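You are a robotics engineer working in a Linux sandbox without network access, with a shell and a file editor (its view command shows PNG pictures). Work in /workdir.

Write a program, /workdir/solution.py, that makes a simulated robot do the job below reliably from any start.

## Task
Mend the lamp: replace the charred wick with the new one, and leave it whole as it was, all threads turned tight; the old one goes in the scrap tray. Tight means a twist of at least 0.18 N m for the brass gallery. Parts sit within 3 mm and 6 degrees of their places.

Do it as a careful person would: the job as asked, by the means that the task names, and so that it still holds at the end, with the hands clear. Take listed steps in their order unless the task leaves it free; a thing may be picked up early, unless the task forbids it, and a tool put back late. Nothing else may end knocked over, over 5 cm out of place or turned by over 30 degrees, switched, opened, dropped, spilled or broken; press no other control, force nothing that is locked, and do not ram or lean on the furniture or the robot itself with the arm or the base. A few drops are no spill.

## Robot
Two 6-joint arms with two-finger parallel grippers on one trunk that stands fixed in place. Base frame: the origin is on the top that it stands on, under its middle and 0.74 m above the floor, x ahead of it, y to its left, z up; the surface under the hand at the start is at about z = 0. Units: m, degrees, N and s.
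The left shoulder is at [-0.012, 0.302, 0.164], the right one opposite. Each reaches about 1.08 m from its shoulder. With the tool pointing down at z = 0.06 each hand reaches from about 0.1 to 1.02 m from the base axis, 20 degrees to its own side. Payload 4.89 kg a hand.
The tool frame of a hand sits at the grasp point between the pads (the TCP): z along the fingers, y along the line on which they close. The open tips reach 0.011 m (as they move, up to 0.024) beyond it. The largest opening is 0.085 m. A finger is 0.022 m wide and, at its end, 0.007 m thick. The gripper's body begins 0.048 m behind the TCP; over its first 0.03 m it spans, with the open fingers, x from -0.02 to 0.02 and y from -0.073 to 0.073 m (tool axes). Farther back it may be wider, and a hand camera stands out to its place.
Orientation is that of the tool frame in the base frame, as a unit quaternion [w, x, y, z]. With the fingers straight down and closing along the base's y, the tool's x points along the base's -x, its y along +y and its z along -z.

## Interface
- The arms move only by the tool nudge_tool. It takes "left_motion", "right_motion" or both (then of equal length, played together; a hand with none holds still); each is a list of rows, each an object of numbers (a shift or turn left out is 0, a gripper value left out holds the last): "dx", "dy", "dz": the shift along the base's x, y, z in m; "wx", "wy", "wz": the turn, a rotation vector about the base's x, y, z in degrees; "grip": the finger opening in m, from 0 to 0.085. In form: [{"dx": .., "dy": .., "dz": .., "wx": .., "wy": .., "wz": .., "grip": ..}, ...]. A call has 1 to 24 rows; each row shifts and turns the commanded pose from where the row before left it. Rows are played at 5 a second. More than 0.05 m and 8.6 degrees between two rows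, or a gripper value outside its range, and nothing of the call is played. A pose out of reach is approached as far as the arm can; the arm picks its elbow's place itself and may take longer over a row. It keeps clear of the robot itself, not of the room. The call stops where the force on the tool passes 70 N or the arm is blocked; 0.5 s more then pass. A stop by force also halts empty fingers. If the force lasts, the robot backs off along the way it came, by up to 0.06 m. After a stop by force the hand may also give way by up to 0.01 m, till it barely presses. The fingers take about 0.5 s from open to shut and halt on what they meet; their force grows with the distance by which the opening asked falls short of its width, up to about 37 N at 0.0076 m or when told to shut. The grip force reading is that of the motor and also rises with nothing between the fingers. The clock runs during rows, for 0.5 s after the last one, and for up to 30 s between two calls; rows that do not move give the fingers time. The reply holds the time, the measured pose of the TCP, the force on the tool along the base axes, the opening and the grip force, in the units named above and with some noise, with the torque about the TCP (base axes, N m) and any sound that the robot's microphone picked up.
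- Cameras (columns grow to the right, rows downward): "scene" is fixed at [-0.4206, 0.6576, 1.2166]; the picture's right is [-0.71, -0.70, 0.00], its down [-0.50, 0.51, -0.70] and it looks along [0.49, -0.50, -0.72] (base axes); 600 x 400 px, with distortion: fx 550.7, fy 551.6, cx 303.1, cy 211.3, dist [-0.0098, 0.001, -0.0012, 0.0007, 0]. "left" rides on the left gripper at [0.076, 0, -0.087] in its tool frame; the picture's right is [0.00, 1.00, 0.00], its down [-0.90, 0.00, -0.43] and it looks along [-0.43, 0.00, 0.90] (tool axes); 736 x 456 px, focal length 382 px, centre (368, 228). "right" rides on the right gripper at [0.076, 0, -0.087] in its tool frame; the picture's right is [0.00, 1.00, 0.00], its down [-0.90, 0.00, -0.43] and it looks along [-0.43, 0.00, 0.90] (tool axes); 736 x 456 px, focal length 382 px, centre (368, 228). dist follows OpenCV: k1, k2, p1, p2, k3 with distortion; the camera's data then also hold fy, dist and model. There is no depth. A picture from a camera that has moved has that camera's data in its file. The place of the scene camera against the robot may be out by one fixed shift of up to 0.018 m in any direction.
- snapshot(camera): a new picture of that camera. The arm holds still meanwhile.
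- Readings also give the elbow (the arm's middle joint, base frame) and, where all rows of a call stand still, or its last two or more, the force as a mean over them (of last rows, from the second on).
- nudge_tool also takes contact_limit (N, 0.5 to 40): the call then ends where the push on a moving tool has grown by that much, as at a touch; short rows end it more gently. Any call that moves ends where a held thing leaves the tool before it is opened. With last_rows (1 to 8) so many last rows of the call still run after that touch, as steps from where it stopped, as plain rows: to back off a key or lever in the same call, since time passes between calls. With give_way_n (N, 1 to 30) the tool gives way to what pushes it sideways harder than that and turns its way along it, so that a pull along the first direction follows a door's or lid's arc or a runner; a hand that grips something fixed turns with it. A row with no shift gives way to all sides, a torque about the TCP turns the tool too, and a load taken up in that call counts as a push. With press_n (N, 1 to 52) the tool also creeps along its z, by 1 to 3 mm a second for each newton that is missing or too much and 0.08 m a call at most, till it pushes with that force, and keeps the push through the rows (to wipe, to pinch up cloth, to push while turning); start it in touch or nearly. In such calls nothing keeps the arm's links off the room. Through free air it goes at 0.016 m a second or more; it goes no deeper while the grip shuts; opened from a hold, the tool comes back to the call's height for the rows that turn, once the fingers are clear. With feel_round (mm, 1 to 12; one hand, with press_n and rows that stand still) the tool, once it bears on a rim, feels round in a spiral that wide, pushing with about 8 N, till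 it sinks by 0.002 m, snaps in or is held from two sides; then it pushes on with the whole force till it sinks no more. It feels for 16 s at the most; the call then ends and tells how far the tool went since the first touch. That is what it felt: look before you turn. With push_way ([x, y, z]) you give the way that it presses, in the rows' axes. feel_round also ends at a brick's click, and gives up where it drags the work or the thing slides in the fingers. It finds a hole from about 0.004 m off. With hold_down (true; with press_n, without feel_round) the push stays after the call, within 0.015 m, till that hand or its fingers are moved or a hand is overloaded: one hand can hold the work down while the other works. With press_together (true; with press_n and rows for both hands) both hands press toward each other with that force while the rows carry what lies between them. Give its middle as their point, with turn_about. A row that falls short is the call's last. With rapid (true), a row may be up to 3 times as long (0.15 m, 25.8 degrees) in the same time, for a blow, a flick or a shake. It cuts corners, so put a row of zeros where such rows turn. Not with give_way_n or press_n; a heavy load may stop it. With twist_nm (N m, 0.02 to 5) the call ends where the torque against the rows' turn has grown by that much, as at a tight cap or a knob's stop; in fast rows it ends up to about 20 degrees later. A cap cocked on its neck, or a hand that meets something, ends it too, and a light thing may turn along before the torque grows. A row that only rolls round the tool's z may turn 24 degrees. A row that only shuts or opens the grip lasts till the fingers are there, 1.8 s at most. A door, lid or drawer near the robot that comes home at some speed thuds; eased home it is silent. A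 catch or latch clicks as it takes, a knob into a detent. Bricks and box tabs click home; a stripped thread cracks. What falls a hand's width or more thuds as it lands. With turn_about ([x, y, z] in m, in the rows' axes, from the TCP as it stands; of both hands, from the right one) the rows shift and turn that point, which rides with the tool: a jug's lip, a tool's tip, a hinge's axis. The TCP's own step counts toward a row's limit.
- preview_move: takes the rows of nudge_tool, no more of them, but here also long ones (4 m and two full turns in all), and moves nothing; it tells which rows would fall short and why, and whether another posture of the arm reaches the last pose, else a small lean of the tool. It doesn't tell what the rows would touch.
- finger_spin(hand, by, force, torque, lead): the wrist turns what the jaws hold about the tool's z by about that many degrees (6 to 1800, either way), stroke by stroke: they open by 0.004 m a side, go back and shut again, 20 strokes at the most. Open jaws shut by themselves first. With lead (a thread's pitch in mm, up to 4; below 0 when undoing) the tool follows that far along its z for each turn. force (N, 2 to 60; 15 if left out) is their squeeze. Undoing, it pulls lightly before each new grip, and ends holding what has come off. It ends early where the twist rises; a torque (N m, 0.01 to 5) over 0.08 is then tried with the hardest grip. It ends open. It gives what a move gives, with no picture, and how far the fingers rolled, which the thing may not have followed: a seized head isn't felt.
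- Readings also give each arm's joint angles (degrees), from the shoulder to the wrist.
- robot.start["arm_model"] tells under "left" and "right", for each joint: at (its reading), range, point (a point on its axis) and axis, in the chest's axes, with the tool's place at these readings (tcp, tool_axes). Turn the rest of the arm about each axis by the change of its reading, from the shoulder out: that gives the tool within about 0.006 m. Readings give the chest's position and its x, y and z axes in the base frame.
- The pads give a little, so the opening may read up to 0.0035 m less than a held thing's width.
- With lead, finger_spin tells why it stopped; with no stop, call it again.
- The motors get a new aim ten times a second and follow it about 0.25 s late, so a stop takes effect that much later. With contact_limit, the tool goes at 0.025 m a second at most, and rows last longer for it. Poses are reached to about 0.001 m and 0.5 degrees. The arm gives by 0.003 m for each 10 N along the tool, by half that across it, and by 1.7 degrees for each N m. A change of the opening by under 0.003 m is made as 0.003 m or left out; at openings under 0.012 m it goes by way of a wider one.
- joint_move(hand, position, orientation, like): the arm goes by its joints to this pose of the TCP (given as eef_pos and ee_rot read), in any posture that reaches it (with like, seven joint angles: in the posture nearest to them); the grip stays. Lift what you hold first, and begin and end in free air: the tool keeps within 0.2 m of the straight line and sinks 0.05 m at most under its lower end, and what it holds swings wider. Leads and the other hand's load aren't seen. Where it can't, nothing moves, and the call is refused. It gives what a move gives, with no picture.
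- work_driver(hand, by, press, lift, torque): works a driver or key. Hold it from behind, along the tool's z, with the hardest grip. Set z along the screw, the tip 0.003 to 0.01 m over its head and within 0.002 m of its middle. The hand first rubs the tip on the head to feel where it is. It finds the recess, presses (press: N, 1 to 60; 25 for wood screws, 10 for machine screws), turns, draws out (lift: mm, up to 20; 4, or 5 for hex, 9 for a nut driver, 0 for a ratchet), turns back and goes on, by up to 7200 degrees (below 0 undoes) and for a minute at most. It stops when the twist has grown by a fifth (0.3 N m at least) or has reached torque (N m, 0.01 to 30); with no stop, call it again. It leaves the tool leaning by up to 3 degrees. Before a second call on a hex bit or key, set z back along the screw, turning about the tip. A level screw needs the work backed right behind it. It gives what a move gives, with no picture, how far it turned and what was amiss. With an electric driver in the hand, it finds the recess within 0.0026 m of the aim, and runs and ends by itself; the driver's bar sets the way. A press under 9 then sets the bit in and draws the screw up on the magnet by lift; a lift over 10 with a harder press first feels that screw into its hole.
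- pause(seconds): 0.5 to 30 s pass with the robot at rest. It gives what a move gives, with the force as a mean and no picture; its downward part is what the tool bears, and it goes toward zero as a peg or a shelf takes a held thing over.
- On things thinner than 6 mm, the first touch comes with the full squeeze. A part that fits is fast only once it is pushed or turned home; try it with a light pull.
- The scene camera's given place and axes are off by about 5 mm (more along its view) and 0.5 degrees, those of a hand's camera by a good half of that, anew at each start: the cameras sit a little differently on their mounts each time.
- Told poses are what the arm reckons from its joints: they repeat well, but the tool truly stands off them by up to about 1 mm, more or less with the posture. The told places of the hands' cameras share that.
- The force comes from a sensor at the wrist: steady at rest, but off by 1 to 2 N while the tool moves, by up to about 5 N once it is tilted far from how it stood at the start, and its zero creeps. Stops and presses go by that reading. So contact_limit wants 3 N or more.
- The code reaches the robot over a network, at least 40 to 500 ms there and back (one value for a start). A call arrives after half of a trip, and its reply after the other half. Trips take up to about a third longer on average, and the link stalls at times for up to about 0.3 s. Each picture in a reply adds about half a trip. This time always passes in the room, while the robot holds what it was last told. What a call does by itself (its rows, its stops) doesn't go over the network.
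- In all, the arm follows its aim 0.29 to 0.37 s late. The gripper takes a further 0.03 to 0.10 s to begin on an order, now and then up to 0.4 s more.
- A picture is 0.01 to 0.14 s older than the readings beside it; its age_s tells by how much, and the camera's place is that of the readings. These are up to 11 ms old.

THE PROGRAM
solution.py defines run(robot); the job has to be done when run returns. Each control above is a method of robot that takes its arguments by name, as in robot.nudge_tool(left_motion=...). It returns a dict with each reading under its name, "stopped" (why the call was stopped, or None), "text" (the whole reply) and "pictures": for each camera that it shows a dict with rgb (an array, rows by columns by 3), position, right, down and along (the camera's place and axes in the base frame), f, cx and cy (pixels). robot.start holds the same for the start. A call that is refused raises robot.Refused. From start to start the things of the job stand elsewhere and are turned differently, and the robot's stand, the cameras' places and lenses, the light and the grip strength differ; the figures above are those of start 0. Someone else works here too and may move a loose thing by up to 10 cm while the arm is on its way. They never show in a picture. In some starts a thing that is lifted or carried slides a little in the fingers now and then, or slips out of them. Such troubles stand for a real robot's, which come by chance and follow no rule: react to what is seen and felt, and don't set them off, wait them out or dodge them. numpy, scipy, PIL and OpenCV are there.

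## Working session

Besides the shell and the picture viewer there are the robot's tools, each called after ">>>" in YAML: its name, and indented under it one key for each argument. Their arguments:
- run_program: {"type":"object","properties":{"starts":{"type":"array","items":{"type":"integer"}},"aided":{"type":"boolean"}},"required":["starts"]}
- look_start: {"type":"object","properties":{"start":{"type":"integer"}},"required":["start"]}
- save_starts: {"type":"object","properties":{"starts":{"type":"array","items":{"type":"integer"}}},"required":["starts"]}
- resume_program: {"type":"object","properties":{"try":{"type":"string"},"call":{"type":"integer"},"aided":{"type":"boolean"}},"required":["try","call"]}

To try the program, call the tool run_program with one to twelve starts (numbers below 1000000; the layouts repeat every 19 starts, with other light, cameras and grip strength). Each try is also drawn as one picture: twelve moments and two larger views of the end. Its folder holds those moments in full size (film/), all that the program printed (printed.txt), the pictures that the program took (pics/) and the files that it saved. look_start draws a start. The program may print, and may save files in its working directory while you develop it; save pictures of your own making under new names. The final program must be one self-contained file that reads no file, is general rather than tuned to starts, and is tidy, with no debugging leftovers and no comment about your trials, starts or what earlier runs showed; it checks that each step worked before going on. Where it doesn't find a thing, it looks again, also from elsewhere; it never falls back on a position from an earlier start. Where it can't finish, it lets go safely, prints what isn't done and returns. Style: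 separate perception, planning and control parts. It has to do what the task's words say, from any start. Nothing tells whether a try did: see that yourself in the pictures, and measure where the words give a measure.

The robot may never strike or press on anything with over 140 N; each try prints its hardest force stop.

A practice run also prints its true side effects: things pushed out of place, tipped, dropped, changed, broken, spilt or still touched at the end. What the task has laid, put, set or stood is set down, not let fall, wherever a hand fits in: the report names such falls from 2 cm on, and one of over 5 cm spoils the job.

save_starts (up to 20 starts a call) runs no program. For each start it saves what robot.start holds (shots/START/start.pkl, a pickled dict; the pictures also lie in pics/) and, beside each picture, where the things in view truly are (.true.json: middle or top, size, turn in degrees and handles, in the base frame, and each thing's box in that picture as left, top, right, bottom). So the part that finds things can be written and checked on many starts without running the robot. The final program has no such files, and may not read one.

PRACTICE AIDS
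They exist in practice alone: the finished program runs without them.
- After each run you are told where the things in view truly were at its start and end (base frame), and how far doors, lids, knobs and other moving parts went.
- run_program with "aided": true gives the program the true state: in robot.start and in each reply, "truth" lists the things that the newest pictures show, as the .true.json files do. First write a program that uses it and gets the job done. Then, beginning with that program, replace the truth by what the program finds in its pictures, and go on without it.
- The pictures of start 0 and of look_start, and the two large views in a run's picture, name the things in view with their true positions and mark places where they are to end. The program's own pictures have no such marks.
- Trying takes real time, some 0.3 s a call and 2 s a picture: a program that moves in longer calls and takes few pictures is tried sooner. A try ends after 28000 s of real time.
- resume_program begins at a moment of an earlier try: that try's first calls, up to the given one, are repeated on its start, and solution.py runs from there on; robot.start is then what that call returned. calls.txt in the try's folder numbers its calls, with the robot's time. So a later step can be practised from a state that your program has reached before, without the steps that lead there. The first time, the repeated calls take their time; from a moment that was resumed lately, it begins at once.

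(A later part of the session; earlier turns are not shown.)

```bash
cd /workdir && cat src/f_job.py src/z_debug.py
```

```text
# ---------------------------------------------------------------------------
# The job
# ---------------------------------------------------------------------------

class Mender:
    """Does the job with the right hand; the left one helps to look and then keeps out of the way."""
    RESTS = (Tool(np.array([0.42, 0.50, 0.50]), facing(90)), Tool(np.array([0.35, 0.14, 0.62]), facing(150)))
    OUTLOOKS = (("right", (0.36, -0.30, 0.42), 90), ("left", (0.33, 0.10, 0.44), -75),
                ("left", (0.22, 0.10, 0.44), 30), ("left", (0.42, 0.50, 0.50), 90),
                ("right", (0.33, -0.20, 0.42), -90), ("right", (0.22, 0.02, 0.42), -90))
    ATTEMPTS = 6
    TIGHT = 0.3

    def __init__(self, robot):
        self.arm, self.other = Arm(robot, "right"), Arm(robot, "left")
        self.world = World(self.arm.linkage)
        self.rest = None
        self.done = []

    def mend(self):
        self.survey()
        self.calibrate()
        for part in (SHADE, CHIMNEY, THIMBLE, GALLERY):
            self.carry(part, self.park)
        self.carry(OLD_WICK, self.scrap)
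        for part in (NEW_WICK, GALLERY, THIMBLE, CHIMNEY, SHADE):
            self.carry(part, self.fit)
        self.withdraw()

    def carry(self, part, put):
        """Takes the part from wherever it is and puts it away, trying again after trouble."""
        for _ in range(self.ATTEMPTS):
            try:
                if self.arm.load is None:
                    self.take(part)
                put(part)
                return
            except Trouble as trouble:
                print(f"{trouble}; trying again")
                self.recover(part)
        raise Trouble(f"the {part.name} could not be dealt with")

    # Moving

    def travel(self, goal):
        arm = self.arm
        if np.linalg.norm((goal.position - arm.tool.position)[:2]) < 0.02 and \
                np.linalg.norm(difference(arm.tool, goal)[3:]) < 20:
            return arm.move(goal)
        route, room = self.world.route(arm.tool, goal, arm.opening, arm.load, 0.03 if arm.load else 0.045)
        if room < 0:
            raise Trouble("there is no clear way for the hand")
        arm.follow(route)

    def rest_other(self, rest):
        if rest is not self.rest:
            self.other.follow(self.other.linkage.sweep(self.other.tool, rest, 0.045))
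            self.assume_rest(rest)
            self.rest = rest

    def assume_rest(self, rest):
        self.world.other_arm = np.vstack([self.other.linkage.spheres(rest), hand_spheres(rest, Arm.WIDE)])

    def choose(self, options, opening, apart_from=()):
        """The best of the (cost, tool) options that the arm can reach, with the other arm clear of it."""
        arm, world = self.arm, self.world
        ranks = []
        for rest in self.RESTS:
            self.assume_rest(rest)
            ranks += [(cost + 0.5 * (rest is not self.rest), tool, rest)
                      for cost, tool in world.ranked(options, opening, arm.load, apart_from)]
        self.assume_rest(self.rest)
        for _, tool, rest in sorted(ranks, key=lambda rank: rank[0])[:40]:
            self.rest_other(rest)
            route, room = world.route(arm.tool, tool.backed(0.15), opening, arm.load, 0.045)
            if room > 0 and arm.can_follow(route + [tool.backed(0.05), tool]):
                return tool
        raise Trouble("the hand cannot get there")

    def over_lamp(self, height, roll=60.0):
        return self.arm.linkage.posed(level(self.world.lamp.foot, height), roll)

    def withdraw(self):
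        self.travel(self.arm.linkage.posed(np.array([0.33, -0.22, 0.42]), 60.0))

    # Looking

    def survey(self):
        """Looks over the table from both hands and notes where everything is."""
        world, views = self.world, []
        for side, position, azimuth in self.OUTLOOKS:
            arm = self.arm if side == "right" else self.other
            arm.follow(arm.linkage.sweep(arm.tool, Tool(np.array(position), facing(azimuth)), 0.045))
            views.append(arm.look())
        self.rest_other(self.RESTS[0])
        fits = [best_fit(view, world.lamp_shape, standing(level(place)), 0.07, tries=1)
                for view in views for place in sightings(view, SHADE)]
        world.lamp = max(fits, key=lambda fit: fit[1])[0]
        world.table = TableMap(views)
        x = world.table.points[..., 0]
        leaflet, clear = world.table.find_rectangle(LEAFLET_SIZE, range(-135, -44, 2), (x > 0.2) & (x < 0.55), True)
        world.leaflet = leaflet if clear > 1.0 else None
        self.find_tray(views)
        for view in views[::-1]:
            for place in sightings(view, NEW_WICK):
                if NEW_WICK not in world.loose and world.gaps(np.r_[place, 0][None])[0] > 0.005:
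                    pose = recognise(view, NEW_WICK, place, 0.02)
                    if pose:
                        world.loose[NEW_WICK] = pose

    def find_tray(self, views):
        world, rims = self.world, TableMap(views, TRAY_HEIGHT)
        taken = [world.lamp.foot, np.zeros(3), self.arm.linkage.shoulder, self.other.linkage.shoulder]
        allowed = np.all([np.linalg.norm(rims.points - level(place), axis=2) > 0.1 for place in taken], axis=0)
        tray, clear = rims.find_rectangle(TRAY_SIZE, range(0, 180, 4), allowed)
        if clear > 1.3:
            world.tray = tray
        return clear > 1.3

    def look_at_lamp(self, height, roll=60.0):
        """Goes over the lamp and finds its exact place; follows it if it has been moved."""
        world = self.world
        for _ in range(3):
            self.travel(self.over_lamp(height, roll))
            view = self.arm.look()
            if self.find_lamp(view) < 0.008:
                return view
        raise Trouble("the lamp is not to be found")

    def find_lamp(self, view):
        """Updates the lamp's place from a picture; returns by how much it changed."""
        world = self.world
        for radius in (0.01, 0.15):
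            pose, share = best_fit(view, world.lamp_shape, standing(level(world.lamp.foot)), radius)
            if share > 0.42:
                change, world.lamp = np.linalg.norm(pose.foot - world.lamp.foot), pose
                return change
        return np.inf

    def calibrate(self):
        """Finds the hand camera's true mount by looking at the lamp from all round."""
        self.look_at_lamp(0.36)
        views = []
        for height, roll in ((0.36, 120), (0.29, 60), (0.36, 0), (0.29, -60), (0.36, -120), (0.29, -170), (0.29, 150)):
            goal = self.over_lamp(height, roll)
            self.arm.follow(self.arm.linkage.sweep(self.arm.tool, goal, 0.04))
            views.append(self.arm.look())
        self.arm.mount, self.world.lamp, share = calibrate(views, self.world.lamp_shape, self.world.lamp)
        if share < 0.42:
            raise Trouble("the hand's camera could not be checked")

    def find_loose(self, view, part):
        """Updates a loose part's place from a picture; returns by how much it changed."""
        known = self.world.loose[part]
        for radius in (0.012, 0.14):
            pose = recognise(view, part, known.foot, radius)
            if pose:
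                self.world.loose[part] = pose
                return np.linalg.norm(pose.foot - known.foot)
        return np.inf

    # Taking

    def take(self, part):
        if part in self.world.fitted:
            self.take_from_lamp(part)
        else:
            self.take_from_table(part)

    def close_in(self, part, pose, grasp):
        """Lowers the open fingers round the part and grips it."""
        arm = self.arm
        arm.open_to(part.width + 0.02)
        near = grasp.backed(part.shape.height - part.hold + 0.03)
        arm.move(near)
        arm.settle(near)
        if arm.slide(grasp.position - near.position, 0.005, 5.0):
            raise Trouble(f"the fingers met something beside the {part.name}")
        arm.grip(part, pose)

    def take_from_lamp(self, part):
        arm, world = self.arm, self.world
        self.rest_other(self.RESTS[0])
        arm.open_to(Arm.WIDE)
        self.look_at_lamp(max(part.seat + part.hold + 0.06, world.lamp_shape.height + 0.04))
        pose = standing(level(world.lamp.foot, part.seat))
        if part is GALLERY:
            self.unscrew()
        else:
            self.close_in(part, pose, self.over_lamp(part.seat + part.hold))
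        below = lamp_with(*world.fitted[:-1]).height
        if arm.slide((below + 0.004 - arm.carried.foot[2]) * UP, 0.005, part.weight + 3.5):
            raise Trouble(f"the {part.name} does not come off")
        arm.slide(0.016 * UP, 0.008)
        world.fitted.remove(part)
        world.loose[part] = pose

    def unscrew(self):
        arm, turned = self.arm, 0.0
        while turned < THREAD_TURN + 60:
            start = self.regrip_gallery(min(turned, THREAD_TURN) / 360 * PITCH, -150.0)
            if turned == 0:
                turned += arm.twist(50, 3.0, 22.0)[0]
            turned += arm.twist(150 - arm.linkage.roll(arm.tool), 18.0, 5.0)[0]

    def regrip_gallery(self, risen, roll):
        arm = self.arm
        pose = standing(level(self.world.lamp.foot, GALLERY.seat + risen))
        grasp = self.over_lamp(pose.foot[2] + GALLERY.hold, roll)
        if arm.load:
            arm.let_go()
            arm.move(Tool(grasp.position, arm.tool.rotation))
            arm.follow(arm.linkage.sweep(arm.tool, grasp, 0.02))
            arm.settle(grasp)
            arm.grip(GALLERY, pose)
        else:
            arm.follow(arm.linkage.sweep(arm.tool, grasp.backed(0.05), 0.02))
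            self.close_in(GALLERY, pose, grasp)

    def take_from_table(self, part):
        arm, world = self.arm, self.world
        for _ in range(4):
            pose = world.loose[part]
            options = [(abs(lean) / 12, grasp_of(part, pose, azimuth, lean))
                       for azimuth in range(0, 360, 15) for lean in (0, 12, -12, 24, -24, 36)]
            grasp = self.choose(options, part.width + 0.02, (part,))
            arm.open_to(part.width + 0.02)
            self.travel(grasp.backed(0.15))
            if self.find_loose(arm.look(), part) > 0.008:
                continue
            arm.move(grasp.backed(0.06).shifted(world.loose[part].foot - pose.foot))
            if self.find_loose(arm.look(), part) > 0.008:
                continue
            grasp = grasp.shifted(level(world.loose[part].foot - pose.foot))
            self.close_in(part, world.loose[part], grasp)
            arm.slide(-0.03 * grasp.rotation[:, 2], 0.005)
            arm.move(grasp.backed(0.12))
            return
        raise Trouble(f"the {part.name} is not to be found")

    # Putting

    def lower(self, part, setting, floor):
        """Lowers the load till it stands on the floor under it, and lets go."""
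        arm = self.arm
        arm.move(setting.backed(0.03))
        arm.look()
        setting = arm.load.setting(level(arm.tool.shifted(0.03 * setting.rotation[:, 2]).to_base(arm.load.pose).foot, floor),
                                   bearing(setting.rotation[:, 0]))
        arm.move(setting.shifted(0.008 * UP))
        if not arm.slide(-0.016 * UP, 0.002, 3.0) or abs(arm.carried.foot[2] - floor) > 0.005:
            raise Trouble(f"the {part.name} did not come to stand")
        self.world.loose[part] = standing(level(arm.carried.foot, floor))
        arm.let_go()
        arm.slide(-0.06 * arm.tool.rotation[:, 2], 0.01)
        if self.find_loose(arm.look(), part) > 0.008:
            raise Trouble(f"the {part.name} does not stand where it was put")

    def park(self, part):
        self.world.loose.pop(part, None)
        spots = self.world.free_spots(part)[:60:20]
        options = [(0.1 * k, self.arm.load.setting(spot, azimuth))
                   for k, spot in enumerate(spots) for azimuth in range(0, 360, 15)]
        setting = self.choose(options, part.width + 0.02)
        self.travel(setting.backed(0.12))
        self.lower(part, setting, 0.0)

    def scrap(self, part):
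        arm, world = self.arm, self.world
        world.loose.pop(part, None)
        for _ in range(3):
            before = world.tray
            self.travel(arm.linkage.posed(level(before.middle, 0.27), 60.0))
            if self.find_tray([arm.look()]) and np.linalg.norm(world.tray.middle - before.middle) < 0.02:
                break
        else:
            raise Trouble("the tray is not to be found")
        options = [(np.hypot(along, across) * 30, arm.load.setting(world.tray.point(along, across) + TRAY_FLOOR * UP, azimuth))
                   for along in (0, -0.03, 0.03) for across in (0, -0.016, 0.016) for azimuth in range(0, 360, 45)]
        setting = self.choose(options, part.width + 0.014)
        self.travel(setting.backed(0.12))
        self.lower(part, setting, TRAY_FLOOR)

    def fit(self, part):
        arm, world = self.arm, self.world
        world.loose.pop(part, None)
        if tilt_of(-arm.load.pose.axis) > 6:
            self.park(part)
            self.take(part)
            world.loose.pop(part, None)
        top = world.lamp_shape.height
        self.look_at_lamp(top + 0.02 + part.hold)
        self.rest_other(self.RESTS[0])
        seat = part.seat + (THREAD_TURN / 360 * PITCH if part is GALLERY else 0.0)
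        for attempt in range(8):
            offset = 0.0005 * np.sqrt(attempt) * heading(137.5 * attempt)
            entry = arm.load.setting(level(world.lamp.foot + offset, top + 0.004), bearing(arm.tool.rotation[:, 0]))
            arm.move(entry)
            arm.settle(entry, arm.load.pose.foot)
            arm.slide((seat - 0.004 - arm.carried.foot[2]) * UP, 0.003, 3.5)
            if abs(arm.carried.foot[2] - seat) < 0.0025:
                break
            print("stuck", part.name, arm.carried.foot[2] - seat)
            arm.slide((top + 0.02 - arm.carried.foot[2]) * UP, 0.005)
            self.find_lamp(arm.look())
        else:
            raise Trouble(f"the {part.name} does not go into its seat")
        world.fitted.append(part)
        if part is GALLERY:
            self.screw_tight()
        arm.let_go()
        arm.slide(0.06 * UP, 0.01)
        arm.open_to(Arm.WIDE)
        view = arm.look()
        self.find_lamp(view)
        pose, share = adjust(part.shape, [view], standing(level(world.lamp.foot, part.seat)), (0.002, 0.002, 0.002, 0.03, 0.03))
        print("seated", part.name, (pose.foot - level(world.lamp.foot, part.seat)) * 1000, tilt_of(pose.axis), share)

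    def screw_tight(self):
        arm, turned = self.arm, 0.0
        for _ in range(7):
            self.regrip_gallery(max(THREAD_TURN - turned, 0) / 360 * PITCH, 150.0)
            far, met = arm.twist(-300, 12.0, 10.0, 0.13)
            turned += far
            if met:
                break
        self.regrip_gallery(0.0, 60.0)
        far, met = arm.twist(-40, 2.0, 22.0, self.TIGHT)
        print("tight", turned, far, met, arm.reading("ft_torque"))

    def recover(self, part):
        raise Trouble("no recovery")


def run(robot):
    mender = Mender(robot)
    try:
        mender.mend()
    except Trouble as trouble:
        print(f"Not done: {trouble}.")

# ---- development only
import pickle, traceback, time as _time
np.set_printoptions(suppress=True,precision=2,linewidth=200)
class Spy:
    def __init__(s,robot):
        s.r=robot; s.start=robot.start; s.Refused=robot.Refused; s.log=[]; s.n=0; s.T={}; s.rel={}; s.last=robot.start; s.m=None; s.events=[]
        s.note(robot.start,'start')
    def note(s,r,name):
        if 'right_eef_pos' in r: s.last=r
        tcp=np.array(s.last['right_eef_pos']); q=s.last['right_ee_rot']; R=Rotation.from_quat(list(q[1:])+[q[0]]).as_matrix()
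        for t in r.get('truth') or []:
            if 'centre' not in t: continue
            n=t['name']; c=np.array(t['centre']); old=s.T.get(n); s.T[n]=t
            held=s.m and s.m.arm.load and s.m.arm.load.part.name.split()[-1] in n and (('wick' not in n) or s.m.arm.load.part.name==n)
            if held:
                rel=(c-tcp)@R
                if n in s.rel and (np.linalg.norm(rel-s.rel[n][0])>0.002 or abs(t['tilt']-s.rel[n][1])>2):
                    s.ev('SLIDE %s %s -> %s tilt %s at %s'%(n,s.rel[n][0]*1000,rel*1000,t['tilt'],tcp)); del s.rel[n]
                s.rel.setdefault(n,(rel,t['tilt']))
            else:
                if old and (np.linalg.norm(c-old['centre'])>0.003 or abs(t['tilt']-old['tilt'])>3):
                    s.ev('MOVE %s %s -> %s tilt %s yaw %s->%s tcp %s'%(n,old['centre'],t['centre'],t['tilt'],old['yaw'],t['yaw'],tcp))
                s.rel.pop(n,None)
    def ev(s,x):
        x='#%d t=%.0f %s'%(s.n,s.last['time_s'],x); s.events.append(x); print('EVENT',x)
    def __getattr__(s,name):
        def call(**kw):
            r=getattr(s.r,name)(**kw); s.n+=1
            k={a:b for a,b in r.items() if a!='pictures'}
            if r.get('pictures'): k['pictures']={c:{a:b for a,b in p.items() if a!='rgb'} for c,p in r['pictures'].items()}
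            s.log.append((name,kw,k)); s.note(r,name)
            if name=='nudge_tool' and 'right_motion' in kw:
                m=kw['right_motion']; tot=[sum(x.get(a,0) for x in m) for a in('dx','dy','dz','wz')]
                print('   #%d t=%.0f n=%d d=%s %s-> %s F %s Tz %s op %s %s %s %s'%(s.n,r['time_s'],len(m),np.array(tot)*[1000,1000,1000,1],{a:b for a,b in kw.items() if a!='right_motion'} or m[0].get('grip',''),np.array(r['right_eef_pos'])*1000,r['right_contact_force'],r['right_ft_torque'][2],r['right_opening'],r['right_grip_force'],(r['stopped'] or '')[:90],[ (a,r[a]) for a in r if 'sound' in a or 'reach' in a or 'heard' in a] or ''))
            if name=='preview_move': print('   #%d preview'%s.n,r['text'][:150])
            return r
        return call
def _trace(cls,name,show=None):
    f=getattr(cls,name)
    def g(self,*a,**k):
        if not show: print('>>',name,*[getattr(x,'name',getattr(x,'__name__','')) for x in a])
        r=f(self,*a,**k)
        if show: show(self,r,*a)
        return r
    setattr(cls,name,g)
for _n in ('survey','calibrate','take','park','scrap','fit','recover','withdraw'): _trace(Mender,_n)
_trace(Mender,'find_lamp',lambda s,r,*a:print('  lamp',s.world.lamp.foot*1000,'change %.1f'%(r*1000)))
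_trace(Mender,'find_loose',lambda s,r,v,p:print('  loose',p.name,s.world.loose[p].foot*1000,'change %.1f'%(r*1000)))
_trace(Mender,'choose',lambda s,r,*a:print('  chose',r.position*1000,'roll %.0f lean %.0f'%(s.arm.linkage.roll(r),tilt_of(-r.rotation[:,2])),'rest',s.rest.position))
_if=in_fingers
def in_fingers(*a):
    r=_if(*a); print('  held',r[0].foot*1000,np.degrees(r[0].axis[:2]),'q %.2f'%r[1]); return r
_run=run
def run(robot):
    spy=Spy(robot); init=Mender.__init__
    def i2(self,r): init(self,r); spy.m=self
    Mender.__init__=i2; t=_time.process_time()
    try: _run(spy)
    except Exception: traceback.print_exc(file=__import__('sys').stdout)
    finally:
        pickle.dump(({a:b for a,b in robot.start.items() if a!='pictures'},spy.log),open('log.pkl','wb'))
        print('mount',spy.m.arm.mount*([1000]*3+[1]*3),'cpu %.0f'%(_time.process_time()-t)); print(' '*1500); print('EVENTS',len(spy.events))
```

```bash
cd /workdir && ls runs/018_start58 | head; cut -c1-260 runs/018_start58/printed.txt | head -230
```

```text
calls.txt
film
film.png
log.pkl
pics
printed.txt
solution.py
>> survey
   #1 t=3 n=13 d=[ -82.4  -129.      0.7   -90.11] -> [ 359.7 -299.9  420.7] F [1.1, -0.2, 0.2] Tz 0.0 op 0.0851 0.0  
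   #10 t=24 n=24 d=[-29.7  99.9  -0.7 180. ] -> [ 331.  -200.2  420.1] F [0.8, 0.0, 1.0] Tz -0.02 op 0.0851 0.1  
   #12 t=27 n=8 d=[-111.    220.2    -0.1     0.16] -> [219.1  20.4 420.3] F [0.3, 0.3, -0.2] Tz -0.01 op 0.0851 0.0  
>> calibrate
   #15 t=33 n=10 d=[-70.51 -22.82 -60.3   29.56] -> [148.8  -2.3 360.2] F [0.5, -0.5, -0.2] Tz 0.02 op 0.0851 0.0  
  lamp [152.49  -1.15  -0.21] change 4.1
   #17 t=36 n=9 d=[ 3.69  1.15 -0.2  59.75] -> [152.9  -2.  360.2] F [0.2, 0.3, 0.3] Tz 0.0 op 0.0851 0.1  
   #19 t=39 n=9 d=[ -0.41   0.85 -70.2  -60.2 ] -> [152.3  -0.7 290.1] F [0.4, -0.3, 0.0] Tz 0.02 op 0.0851 0.0  
   #21 t=41 n=9 d=[  0.19  -0.45  69.9  -59.89] -> [151.8  -1.4 359.1] F [0.4, 0.0, 0.1] Tz -0.02 op 0.0851 0.0  
   #23 t=44 n=9 d=[  0.69   0.25 -69.1  -60.09] -> [152.8  -1.4 290.8] F [1.1, 0.3, -0.5] Tz 0.0 op 0.0851 0.1  
   #25 t=47 n=9 d=[ -0.31   0.25  69.2  -59.86] -> [152.4  -1.3 359.4] F [0.9, -0.2, 0.4] Tz -0.02 op 0.0851 0.1  
   #27 t=49 n=8 d=[  0.09   0.15 -69.4  -50.25] -> [152.9  -1.1 290.1] F [0.3, -0.9, 0.9] Tz 0.01 op 0.0851 0.0  
   #29 t=55 n=24 d=[ -0.24  -0.03  -0.06 187.38] -> [152.6  -1.4 290. ] F [0.4, 0.2, -0.5] Tz 0.0 op 0.0851 0.1  
   #30 t=59 n=18 d=[ -0.17  -0.02  -0.04 132.73] -> [152.5  -1.3 290. ] F [0.4, -0.5, 0.3] Tz 0.01 op 0.0851 0.0  
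>> take shade
   #32 t=63 n=1 d=[0 0 0 0] 0.085-> [152.5  -1.3 290. ] F [0.2, -0.6, 0.3] Tz 0.01 op 0.0851 0.0  
   #33 t=68 n=17 d=[ -3.41   1.48  -5.   -89.34] -> [149.4  -0.5 285.3] F [0.8, -0.2, -0.2] Tz 0.0 op 0.0851 0.0  
  lamp [149.11   0.33  -0.19] change 0.2
   #35 t=69 n=1 d=[0 0 0 0] 0.076-> [149.4  -0.5 285.3] F [0.7, -0.2, -0.2] Tz 0.0 op 0.0759 0.1  
   #36 t=70 n=4 d=[ -0.29   0.83 -52.3   -0.05] -> [148.8   1.  233.6] F [0.4, 0.5, 0.1] Tz 0.01 op 0.0759 0.0  
   #37 t=72 n=2 d=[ 0.31 -0.67 -0.6   0.  ] -> [148.6  -0.3 232.7] F [0.8, 0.5, 0.1] Tz 0.02 op 0.0759 0.0  
   #38 t=73 n=2 d=[0.51 0.63 0.3  0.  ] -> [150.    0.5 232.5] F [0.5, 0.0, -0.3] Tz 0.01 op 0.0759 0.0  
   #39 t=74 n=2 d=[-0.89 -0.17  0.5   0.  ] -> [148.9   1.  233.5] F [0.7, 0.8, 0.0] Tz 0.0 op 0.0759 0.0  
   #40 t=75 n=2 d=[ 0.21 -0.67 -0.5   0.  ] -> [148.8  -0.2 233.6] F [0.5, 0.5, 0.2] Tz -0.01 op 0.0759 0.0  
   #41 t=77 n=5 d=[  0.   0. -25.   0.] {'contact_limit': 5.0}-> [148.5  -0.3 207.6] F [0.8, -0.2, 0.2] Tz 0.01 op 0.0759 0.0  
   #42 t=78 n=1 d=[0 0 0 0] 0.046-> [148.5  -0.2 208. ] F [1.3, 1.9, -0.3] Tz 0.02 op 0.0559 40.4  
   #43 t=83 n=24 d=[  0.     0.   119.11   0.  ] {'contact_limit': 6.3}-> [148.7  -0.7 328. ] F [0.6, 0.1, -2.5] Tz 0.0 op 0.0559 40.4  
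   #44 t=84 n=3 d=[ 0.    0.   14.89  0.  ] {'contact_limit': 6.3}-> [148.7  -0.5 342.7] F [0.4, -0.4, -2.3] Tz 0.0 op 0.0559 40.6  
   #45 t=86 n=3 d=[ 0.  0. 16.  0.] -> [148.8  -0.9 358.4] F [0.7, 0.1, -3.2] Tz 0.0 op 0.0559 40.8  
>> park shade
   #46 preview every row is in reach
  chose [429.86 -30.08  93.  ] roll -2 lean 0 rest [0.42 0.5  0.5 ]
   #47 t=92 n=21 d=[ 280.96  -29.24 -145.4   -89.9 ] -> [429.6 -30.  213. ] F [0.5, -0.1, -2.2] Tz 0.0 op 0.0559 40.8  
   #48 t=93 n=5 d=[  0.24  -0.09 -90.    -0.27] -> [430.4 -30.  122.8] F [1.4, -0.7, -1.9] Tz 0.02 op 0.0559 40.7  
  held [ 0.04  0.56 93.88] [-0.   -0.08] q 0.71
   #50 t=95 n=2 d=[  0.6   -0.09 -20.92   0.2 ] -> [431.2 -30.  102.3] F [0.4, 0.0, -1.9] Tz 0.01 op 0.0559 41.0  
   #51 t=97 n=9 d=[  0.   0. -16.   0.] {'contact_limit': 3.0}-> [431.5 -30.1  93.2] F [1.3, -0.1, -1.7] Tz 0.0 op 0.0559 40.5 stopped in row 8 (right hand): the force on the tool changed by as much as was asked; the  
   #52 t=98 n=1 d=[0 0 0 0] 0.0699-> [431.4 -30.1  93.2] F [0.8, -0.3, 0.6] Tz 0.01 op 0.0704 0.1  
   #53 t=100 n=6 d=[ 0.23  0.06 60.    0.  ] -> [430.9 -30.2 153.1] F [1.1, 0.6, -0.1] Tz -0.01 op 0.0704 0.0  
  loose shade [430.98 -29.98  -0.28] change 0.3
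>> take chimney
   #55 t=101 n=1 d=[0 0 0 0] 0.085-> [430.9 -30.2 152.9] F [1.1, 0.7, -0.1] Tz -0.01 op 0.0851 0.0  
   #56 t=106 n=19 d=[-281.79   30.53  132.1    90.06] -> [149.7   0.4 284.9] F [0.6, -0.3, 0.6] Tz 0.01 op 0.0851 0.1  
  lamp [149.23   0.3   -0.22] change 0.1
   #58 t=107 n=1 d=[0 0 0 0] 0.058499999999999996-> [149.7   0.5 284.8] F [0.7, -0.3, 0.4] Tz 0.02 op 0.0584 0.0  
   #59 t=108 n=2 d=[-0.47 -0.2  -9.8  -0.06] -> [148.5   0.7 275.5] F [0.5, 0.4, 0.8] Tz 0.01 op 0.0584 0.1  
   #60 t=110 n=2 d=[ 0.73 -0.4  -0.5   0.  ] -> [149.4  -0.4 275.3] F [0.1, -0.3, 0.5] Tz 0.01 op 0.0584 0.0  
   #61 t=111 n=2 d=[-0.17  0.7  -0.3   0.  ] -> [149.8   0.7 274.5] F [0.1, -0.3, 0.3] Tz 0.03 op 0.0584 0.0  
   #62 t=112 n=2 d=[-0.57 -0.4   0.5   0.  ] -> [148.6  -0.1 275.2] F [0.3, -0.8, 0.5] Tz 0.01 op 0.0584 0.1  
   #63 t=113 n=2 d=[ 0.63  0.4  -0.2   0.  ] -> [148.8   0.8 275.1] F [0.2, -0.5, 0.2] Tz 0.01 op 0.0584 0.1  
   #64 t=116 n=11 d=[  0.   0. -50.   0.] {'contact_limit': 5.0}-> [149.5   0.8 225.2] F [0.2, -0.3, -0.3] Tz 0.02 op 0.0584 0.0  
   #65 t=117 n=1 d=[0 0 0 0] 0.028499999999999998-> [149.4   0.8 225.5] F [-0.2, 0.0, 0.4] Tz 0.01 op 0.0384 41.3  
   #66 t=120 n=9 d=[ 0.   0.  42.2  0. ] {'contact_limit': 4.7}-> [149.2   0.3 267. ] F [0.8, -0.5, -1.1] Tz 0.0 op 0.0384 40.9  
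   #67 t=121 n=3 d=[ 0.  0. 16.  0.] -> [149.1   0.4 283.5] F [0.7, -0.4, -1.4] Tz 0.0 op 0.0384 41.0  
>> park chimney
   #68 preview every row is in reach
  chose [ 445.33 -209.91  115.5 ] roll 4 lean 0 rest [0.42 0.5  0.5 ]
   #69 t=126 n=20 d=[ 295.72 -210.45  -48.   -104.9 ] -> [ 445.1 -210.3  236. ] F [0.2, -0.1, -0.7] Tz 0.01 op 0.0384 41.0  
   #70 t=128 n=5 d=[  0.11   0.36 -90.5   -0.06] -> [ 444.8 -209.9  145.2] F [0.7, -0.2, -0.8] Tz 0.01 op 0.0384 41.1  
  held [  0.73   0.17 115.55] [-0.04 -0.03] q 0.61
   #72 t=130 n=2 d=[  0.43   0.6  -21.65   0.05] -> [ 445. -209.  124.] F [0.6, 0.4, -0.6] Tz 0.01 op 0.0384 41.3  
   #73 t=132 n=9 d=[  0.   0. -16.   0.] {'contact_limit': 3.0}-> [ 445.4 -208.9  115.3] F [1.0, -0.1, 0.4] Tz 0.0 op 0.0384 40.8 stopped in row 8 (right hand): the force on the tool changed by as much as was asked; the  
   #74 t=133 n=1 d=[0 0 0 0] 0.052399999999999995-> [ 445.4 -208.9  115.2] F [1.0, 0.0, 0.2] Tz 0.0 op 0.0529 0.1  
   #75 t=135 n=7 d=[-0.22 -0.15 60.    0.  ] -> [ 445.1 -208.7  175.3] F [0.8, 0.2, -0.1] Tz -0.01 op 0.0529 0.0  
  loose chimney [ 444.6  -208.69   -0.18] change 0.5
>> take thimble
   #77 t=136 n=1 d=[0 0 0 0] 0.085-> [ 445.1 -208.7  175.2] F [0.7, 0.3, -0.1] Tz -0.01 op 0.0851 0.1  
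   #78 t=141 n=19 d=[-295.87  209.     44.3   104.89] -> [148.6  -0.2 219.3] F [1.2, -0.2, 0.2] Tz 0.0 op 0.0851 0.0  
  lamp [149.38   0.51  -0.06] change 0.3
   #80 t=142 n=1 d=[0 0 0 0] 0.038-> [148.7  -0.2 219.3] F [1.2, 0.0, 0.1] Tz 0.0 op 0.038 0.0  
   #81 t=144 n=3 d=[  0.68   0.71 -41.1    0.09] -> [150.2   0.7 179.3] F [0.9, -0.1, 0.9] Tz -0.01 op 0.038 0.0  
   #82 t=145 n=2 d=[-0.82 -0.19 -1.1   0.  ] -> [149.2   0.8 177.2] F [0.7, 0.4, 0.7] Tz 0.02 op 0.038 0.0  
   #83 t=146 n=2 d=[ 0.18 -0.29  1.    0.  ] -> [149.1   1.1 178.4] F [0.8, 0.5, 0.5] Tz 0.01 op 0.038 0.1  
   #84 t=147 n=2 d=[ 0.28 -0.59 -0.2   0.  ] -> [150.   -0.4 178.2] F [0.2, 0.2, 0.0] Tz 0.01 op 0.038 0.0  
   #85 t=148 n=2 d=[-0.62  0.91  0.    0.  ] -> [149.    0.7 178.3] F [0.1, 0.7, 0.3] Tz 0.01 op 0.038 0.0  
   #86 t=150 n=4 d=[  0.    0.  -18.7   0. ] {'contact_limit': 5.0}-> [149.2   1.  159.7] F [0.3, -0.1, -0.3] Tz 0.01 op 0.038 0.0  
   #87 t=151 n=1 d=[0 0 0 0] 0.0-> [149.    0.7 159.6] F [0.4, 0.6, 0.0] Tz 0.01 op 0.0177 43.9  
   #88 t=152 n=4 d=[ 0.  0. 16.  0.] {'contact_limit': 3.7}-> [148.9   0.7 175.3] F [0.2, -1.3, -0.1] Tz 0.0 op 0.0177 44.1  
   #89 t=154 n=3 d=[ 0.  0. 16.  0.] -> [148.9   0.8 191.4] F [0.5, 0.5, 0.0] Tz -0.01 op 0.0177 43.7  
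>> park thimble
   #90 preview every row is in reach
  chose [ 385.34 -360.09   41.6 ] roll -2 lean 0 rest [0.42 0.5  0.5 ]
   #91 t=160 n=24 d=[ 235.8  -360.72  -29.8  -135.1 ] -> [ 384.9 -360.4  161.5] F [0.9, 0.0, 0.7] Tz 0.01 op 0.0177 43.3  
   #92 t=162 n=5 d=[  0.28   0.35 -89.9   -0.07] -> [ 384.9 -359.5   71.9] F [0.6, -0.4, 0.5] Tz 0.01 op 0.0177 43.6  
  held [ 0.38  0.44 42.65] [ 0.09 -0.35] q 0.77
   #94 t=163 n=2 d=[  0.63   0.14 -21.25  -0.07] -> [ 386.  -359.8   50.5] F [0.3, -0.2, 1.2] Tz 0.02 op 0.0177 44.0  
   #95 t=165 n=9 d=[  0.   0. -16.   0.] {'contact_limit': 3.0}-> [ 386.  -359.7   41.6] F [0.7, 0.1, 1.3] Tz 0.02 op 0.0177 43.6 stopped in row 7 (right hand): the force on the tool changed by as much as was asked; the  
   #96 t=166 n=1 d=[0 0 0 0] 0.0317-> [ 386.  -359.8   41.5] F [0.5, 0.3, 0.5] Tz 0.02 op 0.032 0.0  
   #97 t=168 n=7 d=[ 0.18  0.46 60.    0.  ] -> [ 386.  -358.8  102. ] F [0.5, -0.5, -0.2] Tz 0.0 op 0.0324 0.2  
  loose thimble [ 384.67 -359.59    0.  ] change 1.0
>> take gallery
   #99 t=170 n=1 d=[0 0 0 0] 0.085-> [ 386.1 -358.8  101.9] F [0.3, -0.7, 0.0] Tz 0.0 op 0.0851 0.0  
   #100 t=175 n=24 d=[-236.72  359.31   80.1   135.23] -> [149.3   0.8 181.9] F [0.5, -0.1, 0.7] Tz 0.0 op 0.0851 0.2  
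  lamp [149.52   0.43   0.  ] change 0.2
   #102 t=181 n=24 d=[   0.19   -0.33   -8.8  -186.92] -> [149.3   0.4 171.8] F [1.3, 0.4, 0.5] Tz 0.01 op 0.0851 0.1  
   #103 t=182 n=4 d=[  0.02  -0.04  -1.1  -23.37] -> [149.2   0.4 170.8] F [-0.1, 0.0, 0.0] Tz 0.01 op 0.0851 0.0  
   #104 t=184 n=1 d=[0 0 0 0] 0.074-> [149.2   0.4 170.8] F [-0.1, 0.0, 0.1] Tz 0.01 op 0.0743 0.0  
   #105 t=185 n=2 d=[  0.32   0.03 -13.     0.22] -> [149.4   0.4 158.1] F [0.6, -0.6, 0.7] Tz 0.03 op 0.0743 0.2  
   #106 t=187 n=8 d=[  0.    0.  -35.8   0. ] {'contact_limit': 5.0}-> [149.4   1.  122.1] F [0.8, 0.3, 0.4] Tz 0.01 op 0.0743 0.0  
   #107 t=188 n=1 d=[0 0 0 0] 0.044-> [149.2   0.2 122.6] F [-0.1, -2.8, 2.6] Tz -0.02 op 0.0536 36.8  
   #108 t=193 n=20 d=[ 0.  0.  0. 50.] {'press_n': 22.0}-> [148.2   0.2 121.5] F [-9.6, -8.4, 23.0] Tz -0.08 op 0.0536 37.0  
   #109 t=197 n=17 d=[  0.     0.     0.   249.93] {'press_n': 5.0}-> [150.1   0.5 123. ] F [0.2, 0.4, 2.9] Tz -0.04 op 0.0536 37.3  
   #110 t=198 n=1 d=[0 0 0 0] 0.06760000000000001-> [150.    0.3 120.7] F [0.9, 0.2, 0.1] Tz 0.01 op 0.0676 0.1  
   #111 t=199 n=2 d=[-0.48  0.13  2.96  0.  ] -> [149.3   0.7 124.6] F [1.2, 0.1, 0.1] Tz 0.0 op 0.0676 0.0  
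   #112 t=205 n=24 d=[   0.14   -0.17   -0.59 -189.3 ] -> [149.3   0.7 124.1] F [0.4, 0.2, 0.8] Tz 0.0 op 0.0676 0.0  
   #113 t=208 n=15 d=[   0.08   -0.1    -0.35 -110.43] -> [149.3   0.8 124.7] F [0.6, 0.3, 0.2] Tz 0.0 op 0.0676 0.1  
   #114 t=210 n=2 d=[ 0.22 -0.37 -1.04  0.  ] -> [149.2   0.1 123.7] F [0.2, 0.1, 0.4] Tz 0.0 op 0.0676 0.0  
   #115 t=211 n=2 d=[ 0.32  0.33 -0.04  0.  ] -> [149.1   0.1 123.7] F [0.2, 0.4, 0.4] Tz 0.01 op 0.0676 0.2  
   #116 t=212 n=2 d=[ 0.42  0.33 -0.04  0.  ] -> [150.3   0.7 123.7] F [0.1, 0.1, 0.3] Tz 0.01 op 0.0676 0.1  
   #117 t=213 n=2 d=[-0.78 -0.27 -0.04  0.  ] -> [149.4   1.  123.8] F [0.4, 0.5, 0.1] Tz 0.01 op 0.0676 0.2  
   #118 t=214 n=1 d=[0 0 0 0] 0.044-> [148.5   0.5 123.7] F [-1.6, -0.8, 0.7] Tz 0.01 op 0.0541 41.2  
   #119 t=219 n=20 d=[  0.     0.     0.   299.87] {'press_n': 5.0}-> [149.8  -0.  125.5] F [3.1, -1.8, 5.8] Tz -0.04 op 0.0541 41.3  
   #120 t=220 n=1 d=[0 0 0 0] 0.06810000000000001-> [149.8  -0.1 125.5] F [1.2, 0.4, 0.1] Tz 0.01 op 0.0681 0.1  
   #121 t=221 n=2 d=[-0.28  0.53 -0.17  0.  ] -> [149.2   1.2 123.4] F [0.5, 0.3, 0.0] Tz 0.01 op 0.0681 0.1  
   #122 t=227 n=24 d=[   0.2    -0.48    1.22 -189.53] -> [149.    1.2 125.8] F [0.9, 0.2, -0.5] Tz 0.01 op 0.0681 0.0  
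   #123 t=230 n=15 d=[   0.12   -0.28    0.71 -110.56] -> [149.2   1.1 127.1] F [0.8, -0.3, 0.3] Tz 0.0 op 0.0681 0.0  
   #124 t=232 n=2 d=[ 0.32 -0.67 -1.77  0.  ] -> [149.    0.1 126. ] F [0.6, -0.7, 0.3] Tz 0.01 op 0.0681 0.1  
   #125 t=233 n=2 d=[ 0.52  0.33 -0.67  0.  ] -> [150.2   1.  125.2] F [0.5, -0.3, 0.7] Tz 0.01 op 0.0681 0.1  
   #126 t=234 n=2 d=[-0.68 -0.57  0.13  0.  ] -> [148.9   0.1 125.1] F [0.7, 0.1, 0.3] Tz 0.0 op 0.0681 0.0  
   #127 t=235 n=2 d=[0.62 0.33 0.23 0.  ] -> [149.7   0.  125.2] F [0.4, 0.0, 0.1] Tz 0.01 op 0.0681 0.0  
   #128 t=236 n=1 d=[0 0 0 0] 0.044-> [148.9  -0.  125.2] F [-2.4, -0.5, -0.2] Tz 0.01 op 0.0536 37.8  
   #129 t=241 n=20 d=[  0.    0.    0.  300.2] {'press_n': 5.0}-> [149.7  -0.3 126.9] F [-1.8, -5.9, 6.4] Tz -0.04 op 0.0536 37.7  
   #130 t=242 n=1 d=[0 0 0 0] 0.06760000000000001-> [149.7  -0.4 126.9] F [-0.1, -1.0, -0.3] Tz 0.0 op 0.0676 0.1  
   #131 t=244 n=2 d=[-0.18  0.83  0.1   0.  ] -> [149.1   0.8 125.6] F [0.7, -0.5, 0.1] Tz 0.01 op 0.0676 0.1  
   #132 t=249 n=24 d=[   0.26   -0.23    0.88 -189.53] -> [149.4   0.6 125.1] F [1.3, -0.7, 1.6] Tz 0.01 op 0.0676 0.1  
   #133 t=253 n=15 d=[   0.15   -0.14    0.51 -110.56] -> [149.2   0.6 125.8] F [0.2, -0.5, 0.4] Tz 0.0 op 0.0676 0.1  
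   #134 t=254 n=2 d=[ 0.32 -0.17  1.2   0.  ] -> [149.2   0.5 126.5] F [0.4, -0.8, 0.1] Tz 0.0 op 0.0676 0.0  
   #135 t=255 n=2 d=[ 0.32 -0.07  0.5   0.  ] -> [150.3   0.4 126.6] F [0.6, -0.6, 0.2] Tz 0.0 op 0.0676 0.0  
   #136 t=256 n=2 d=[-0.78  0.03  0.4   0.  ] -> [149.3   0.6 127.5] F [0.8, -0.7, 0.6] Tz -0.01 op 0.0676 0.1  
   #137 t=257 n=2 d=[ 0.22 -0.17 -0.5   0.  ] -> [149.4   0.6 126.5] F [0.5, -0.4, 0.3] Tz 0.0 op 0.0676 0.1  
   #138 t=258 n=1 d=[0 0 0 0] 0.044-> [149.    0.5 126.8] F [-1.9, -1.4, 1.8] Tz 0.0 op 0.0536 39.5  
   #139 t=263 n=20 d=[  0.     0.     0.   300.12] {'press_n': 5.0}-> [150.3   0.2 128.1] F [2.0, -3.3, 3.0] Tz -0.01 op 0.0536 39.6  
   #140 t=266 n=9 d=[ 0.   0.  42.7  0. ] {'contact_limit': 4.6}-> [149.2   0.7 169.2] F [0.5, 0.4, -0.6] Tz 0.0 op 0.0536 39.5  
   #141 t=267 n=3 d=[ 0.  0. 16.  0.] -> [149.1   0.8 184.7] F [0.1, -0.4, -0.8] Tz -0.01 op 0.0536 40.2  
>> park gallery
   #142 preview every row is in reach
  chose [310.06  44.97  36.8 ] roll 103 lean 0 rest [0.42 0.5  0.5 ]
   #143 t=271 n=14 d=[160.96  44.17 -27.9  -59.66] -> [310.2  44.8 157. ] F [0.6, -0.3, 0.2] Tz 0.01 op 0.0536 39.6  
   #144 t=273 n=5 d=[ -0.14   0.17 -90.2   -0.45] -> [310.6  44.7  66.9] F [0.4, 0.2, -0.3] Tz 0.0 op 0.0536 40.0  
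  held [-2.25 -0.13 37.19] [ 0.06 -0.16] q 0.85
   #146 t=274 n=2 d=[ -0.03  -0.16 -21.71   0.13] -> [310.2  44.6  45.4] F [0.5, 0.1, -0.8] Tz 0.01 op 0.0536 39.4  
   #147 t=276 n=9 d=[  0.   0. -16.   0.] {'contact_limit': 3.0}-> [310.2  44.4  36.5] F [0.7, 0.3, 1.1] Tz 0.02 op 0.0536 39.6 stopped in row 7 (right hand): the force on the tool changed by as much as was asked; the  
   #148 t=278 n=1 d=[0 0 0 0] 0.06760000000000001-> [310.2  44.4  36.5] F [0.6, 0.4, 0.7] Tz 0.02 op 0.0676 0.0  
   #149 t=279 n=6 d=[-0.06 -0.23 60.    0.  ] -> [310.3  44.8  96.9] F [0.1, 0.3, 0.8] Tz 0.0 op 0.0676 0.0  
  loose gallery [308.74  45.68   0.19] change 0.4
>> take charred wick
   #151 t=281 n=1 d=[0 0 0 0] 0.085-> [310.3  44.6  96.8] F [0.1, 0.2, 0.7] Tz 0.0 op 0.0851 0.1  
   #152 t=284 n=11 d=[-160.78  -44.17   93.2   -30.06] -> [149.6   0.3 189.8] F [1.5, 0.0, 0.5] Tz 0.0 op 0.0851 0.0  
  lamp [148.76  -0.74  -0.02] change 1.4
   #154 t=286 n=1 d=[0 0 0 0] 0.044-> [149.7   0.3 189.8] F [1.6, 0.1, 0.5] Tz 0.0 op 0.0439 0.1  
   #155 t=287 n=3 d=[ -0.94  -1.04 -38.8    0.08] -> [148.6  -0.9 151.2] F [0.8, -0.7, 0.0] Tz 0.02 op 0.0439 0.0  
   #156 t=288 n=2 d=[ 0.16  0.16 -0.2   0.24] -> [148.6  -0.9 151.2] F [0.6, -0.1, 0.7] Tz 0.01 op 0.0439 0.1  
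   #157 t=290 n=2 d=[ 0.16  0.16 -0.2  -0.33] -> [149.4   0.  150.9] F [0.8, -0.2, 0.4] Tz 0.0 op 0.0439 0.1  
   #158 t=291 n=2 d=[-0.64 -0.74  0.1   0.24] -> [148.2  -1.  151. ] F [0.6, 0.1, 0.3] Tz 0.0 op 0.0439 0.1  
   #159 t=292 n=2 d=[0.56 0.26 0.   0.  ] -> [149.2  -1.1 150.8] F [0.1, -0.2, 0.8] Tz 0.01 op 0.0439 0.0  
   #160 t=294 n=5 d=[  0.   0. -21.   0.] {'contact_limit': 5.0}-> [149.2  -0.6 129.8] F [0.4, 0.1, 0.7] Tz 0.02 op 0.0439 0.1  
   #161 t=295 n=1 d=[0 0 0 0] 0.014-> [149.2  -0.6 129.7] F [0.4, -0.5, 0.8] Tz 0.03 op 0.0239 39.1  
   #162 t=297 n=10 d=[ 0.  0. 49.  0.] {'contact_limit': 3.6}-> [149.   -1.  178.6] F [0.6, 0.0, 0.3] Tz 0.0 op 0.0239 39.1  
   #163 t=299 n=3 d=[ 0.  0. 16.  0.] -> [149.   -0.9 194.6] F [0.4, 0.0, -0.8] Tz -0.01 op 0.0239 38.2  
>> scrap charred wick
   #164 t=302 n=16 d=[ 116.   -189.1    75.4   -37.73] -> [ 264.7 -189.4  270.3] F [0.4, -0.2, -0.2] Tz 0.01 op 0.0239 38.2  
  held [-0.28 -0.16 45.9 ] [-0.07 -0.29] q 0.79
   #166 preview every row is in reach
  chose [ 265.03 -184.49   49.9 ] roll -69 lean 0 rest [0.42 0.5  0.5 ]
   #167 t=309 n=24 d=[   0.66    5.45 -100.4  -127.38] -> [ 264.8 -184.8  170.2] F [1.0, 0.0, 0.0] Tz 0.0 op 0.0239 38.9  
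   #168 t=311 n=5 d=[  0.31   0.45 -90.3    0.18] -> [ 265.9 -184.5   79.5] F [0.7, 0.9, 0.0] Tz 0.0 op 0.0239 38.7  
  held [ 0.03 -0.6  46.5 ] [-0.23  0.14] q 0.80
   #170 t=312 n=2 d=[ -0.44  -0.43 -20.99   0.18] -> [ 265.2 -184.6   58.1] F [0.5, 0.1, 0.3] Tz 0.01 op 0.0239 38.1  
   #171 t=314 n=9 d=[  0.   0. -16.   0.] {'contact_limit': 3.0}-> [ 265.  -184.9   48.6] F [0.5, -0.2, 1.0] Tz 0.02 op 0.0239 38.6 stopped in row 8 (right hand): the force on the tool changed by as much as was asked; the  
   #172 t=315 n=1 d=[0 0 0 0] 0.0379-> [ 265.  -184.9   48.5] F [0.6, -0.1, 0.3] Tz 0.02 op 0.038 0.0  
   #173 t=317 n=7 d=[-0.27 -0.02 60.    0.  ] -> [ 264.9 -184.8  109. ] F [0.3, -0.2, -0.6] Tz -0.01 op 0.038 0.0  
  loose charred wick [ 264.69 -184.45    3.88] change 0.9
>> take new wick
   #175 preview every row is in reach
  chose [268.8  142.49  45.  ] roll -72 lean 0 rest [0.42 0.5  0.5 ]
   #176 t=320 n=1 d=[0 0 0 0] 0.044-> [ 265.  -184.8  108.9] F [0.2, -0.2, -0.8] Tz -0.01 op 0.0439 0.1  
   #177 t=323 n=14 d=[  3.8  327.29  86.1   29.77] -> [268.5 142.8 194.6] F [0.5, -0.4, 0.4] Tz 0.01 op 0.0439 0.0  
  loose new wick [267.49 144.73   0.01] change 2.6
   #179 t=325 n=5 d=[ -1.01   1.93 -89.59   0.06] -> [267.7 144.2 104.9] F [0.2, 0.5, -0.3] Tz 0.02 op 0.0439 0.1  
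  loose new wick [267.65 144.73   0.  ] change 0.2
   #181 t=326 n=1 d=[0 0 0 0] 0.044-> [267.6 144.2 105. ] F [0.0, 0.2, -0.4] Tz 0.03 op 0.0439 0.0  
   #182 t=327 n=3 d=[  0.05   0.53 -39.     0.06] -> [268.  145.5  66.3] F [1.0, 0.2, 0.4] Tz 0.02 op 0.0439 0.2  
   #183 t=328 n=2 d=[-0.35 -0.77 -0.3   0.  ] -> [267.8 144.2  66.2] F [0.3, 0.0, 1.0] Tz 0.02 op 0.0439 0.2  
   #184 t=330 n=2 d=[-0.15  0.53 -0.2   0.  ] -> [267.8 144.2  66.2] F [0.5, 0.0, 1.2] Tz 0.01 op 0.0439 0.0  
   #185 t=331 n=2 d=[-0.15  0.53 -0.2   0.  ] -> [267.1 145.5  65.1] F [0.8, 0.0, 0.5] Tz 0.02 op 0.0439 0.1  
   #186 t=332 n=2 d=[ 0.55 -0.77  0.9   0.  ] -> [268.1 145.1  66.3] F [0.4, -0.5, 0.0] Tz 0.01 op 0.0439 0.0  
   #187 t=334 n=5 d=[  0.   0. -21.   0.] {'contact_limit': 5.0}-> [267.6 144.5  45.5] F [0.2, 0.2, 0.9] Tz 0.01 op 0.0439 0.0  
   #188 t=335 n=1 d=[0 0 0 0] 0.014-> [267.6 144.4  45.5] F [0.2, 0.2, 1.2] Tz 0.01 op 0.0239 38.0  
   #189 t=337 n=7 d=[ 0.  0. 30.  0.] -> [267.8 144.3  75.8] F [0.4, 0.2, 0.2] Tz -0.01 op 0.0239 38.5  
   #190 t=338 n=5 d=[-0.15  0.43 89.2   0.06] -> [267.8 144.7 164.9] F [0.9, 0.2, -0.3] Tz 0.01 op 0.0239 38.7  
>> fit new wick
   #191 t=344 n=24 d=[-119.04 -145.44   30.1   134.53] -> [148.9  -0.7 195. ] F [0.1, 0.2, -0.1] Tz 0.02 op 0.0239 38.9  
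  held [-0.83 -0.21 45.83] [0.69 0.03] q 0.80
  lamp [148.78  -0.78  -0.08] change 0.1
   #193 t=346 n=2 d=[ -0.15  -0.42 -15.16  -0.  ] -> [149.3  -0.6 180.1] F [1.2, 0.5, 0.3] Tz 0.02 op 0.0239 38.4  
   #194 t=347 n=2 d=[-0.35 -0.56 -0.26  0.  ] -> [148.8  -1.8 179.9] F [0.8, 0.4, -0.1] Tz 0.02 op 0.0239 39.2  
   #195 t=348 n=2 d=[ 0.15  0.64 -0.06  0.  ] -> [149.3  -0.6 178.8] F [0.3, 0.4, 0.2] Tz 0.01 op 0.0239 38.7  
   #196 t=349 n=2 d=[-0.35 -0.56  1.04  0.  ] -> [148.9  -1.6 179.9] F [0.3, -0.4, 0.1] Tz 0.0 op 0.0239 39.0  
   #197 t=350 n=2 d=[ 0.05  0.44 -0.06  0.  ] -> [148.8  -1.6 179.9] F [0.4, -0.2, 0.2] Tz 0.01 op 0.0239 38.7  
   #198 t=354 n=18 d=[  0.     0.   -53.06   0.  ] {'contact_limit': 3.5}-> [149.1  -1.1 130.5] F [-0.1, -0.6, -0.2] Tz 0.03 op 0.0239 39.0 stopped in row 18 (right hand): the force on the tool changed by as much as was asked; the 
   #199 t=356 n=1 d=[0 0 0 0] 0.0379-> [149.1  -1.1 130.4] F [-0.3, -0.5, -0.6] Tz 0.03 op 0.0375 0.1  
   #200 t=358 n=7 d=[ 0.  0. 60.  0.] -> [148.8  -1.4 190.9] F [0.6, -0.6, -0.3] Tz -0.01 op 0.0375 0.0  
   #201 t=359 n=1 d=[0 0 0 0] 0.085-> [148.8  -1.4 190.9] F [0.7, -0.4, -0.4] Tz 0.0 op 0.0849 0.0  
  lamp [148.74  -0.71  -0.09] change 0.1
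seated new wick [-0.35  0.25  0.21] 1.2209135610709205 0.755656108597285
>> take gallery
   #203 preview every row is in reach
  chose [308.74  45.68  37.19] roll 118 lean 0 rest [0.42 0.5  0.5 ]
   #204 t=361 n=1 d=[0 0 0 0] 0.074-> [148.8  -1.5 190.9] F [0.6, -0.3, -0.7] Tz 0.0 op 0.0747 0.0  
   #205 t=364 n=11 d=[159.94  47.18  -3.71  45.41] -> [308.8  45.9 186.9] F [0.5, -0.3, 0.1] Tz 0.02 op 0.0747 0.1  
  loose gallery [308.67  45.76   0.15] change 0.1
   #207 t=366 n=5 d=[ -0.13  -0.14 -89.75  -0.07] -> [308.3  45.6  97.2] F [0.7, -0.5, -0.2] Tz 0.02 op 0.0747 0.0  
  loose gallery [308.75  45.86   0.42] change 0.3
   #209 t=367 n=1 d=[0 0 0 0] 0.074-> [308.3  45.6  97.3] F [0.6, -0.4, -0.1] Tz 0.02 op 0.0747 0.1  
   #210 t=368 n=2 d=[  0.45   0.26 -24.31  -0.07] -> [308.5  45.9  73.2] F [0.2, 0.5, -0.1] Tz 0.0 op 0.0747 0.0  
   #211 t=369 n=2 d=[ 0.25 -0.04 -0.21  0.  ] -> [309.4  46.8  73.3] F [0.8, 0.2, -0.1] Tz 0.03 op 0.0747 0.1  
   #212 t=370 n=2 d=[-0.65 -0.94 -0.31  0.  ] -> [309.   45.5  72.3] F [1.0, 0.2, 0.2] Tz 0.02 op 0.0747 0.0  
   #213 t=371 n=2 d=[-0.25  0.36  0.69  0.  ] -> [308.1  45.6  73.1] F [1.4, 0.8, -0.1] Tz 0.0 op 0.0747 0.0  
   #214 t=373 n=2 d=[ 0.65  0.26 -0.11  0.  ] -> [309.2  45.5  73.1] F [0.7, 1.0, -0.3] Tz 0.01 op 0.0747 0.2  
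   #215 t=375 n=8 d=[  0.    0.  -35.8   0. ] {'contact_limit': 5.0}-> [309.3  46.3  37.1] F [0.5, -0.5, 0.0] Tz 0.03 op 0.0747 0.1  
   #216 t=376 n=1 d=[0 0 0 0] 0.044-> [309.2  46.2  37.3] F [0.3, -0.8, -0.2] Tz 0.03 op 0.0536 40.2  
   #217 t=378 n=7 d=[ 0.  0. 30.  0.] -> [309.   46.   66.8] F [0.1, -0.3, -0.7] Tz -0.01 op 0.0536 40.5  
   #218 t=380 n=5 d=[-0.25 -0.14 90.39 -0.07] -> [308.5  45.7 158.1] F [1.4, -0.2, -1.4] Tz -0.01 op 0.0536 41.0  
>> fit gallery
   #219 t=383 n=12 d=[-159.76  -46.41   28.9   -45.24] -> [149.   -0.3 186.4] F [0.4, 0.4, -1.5] Tz 0.02 op 0.0536 40.8  
  held [-0.57 -0.22 37.49] [ 0.18 -0.06] q 0.87
  lamp [148.96  -0.52   0.08] change 0.3
   #221 t=384 n=2 d=[ -0.05  -0.74 -14.91  -0.  ] -> [148.9  -1.  171.7] F [0.6, -0.5, -0.7] Tz 0.03 op 0.0536 41.1  
   #222 t=388 n=16 d=[  0.     0.   -47.21   0.  ] {'contact_limit': 3.5}-> [148.9  -1.4 128.4] F [0.6, -1.4, 0.2] Tz 0.03 op 0.0536 40.6 stopped in row 16 (right hand): the force on the tool changed by as much as was asked; the 
```

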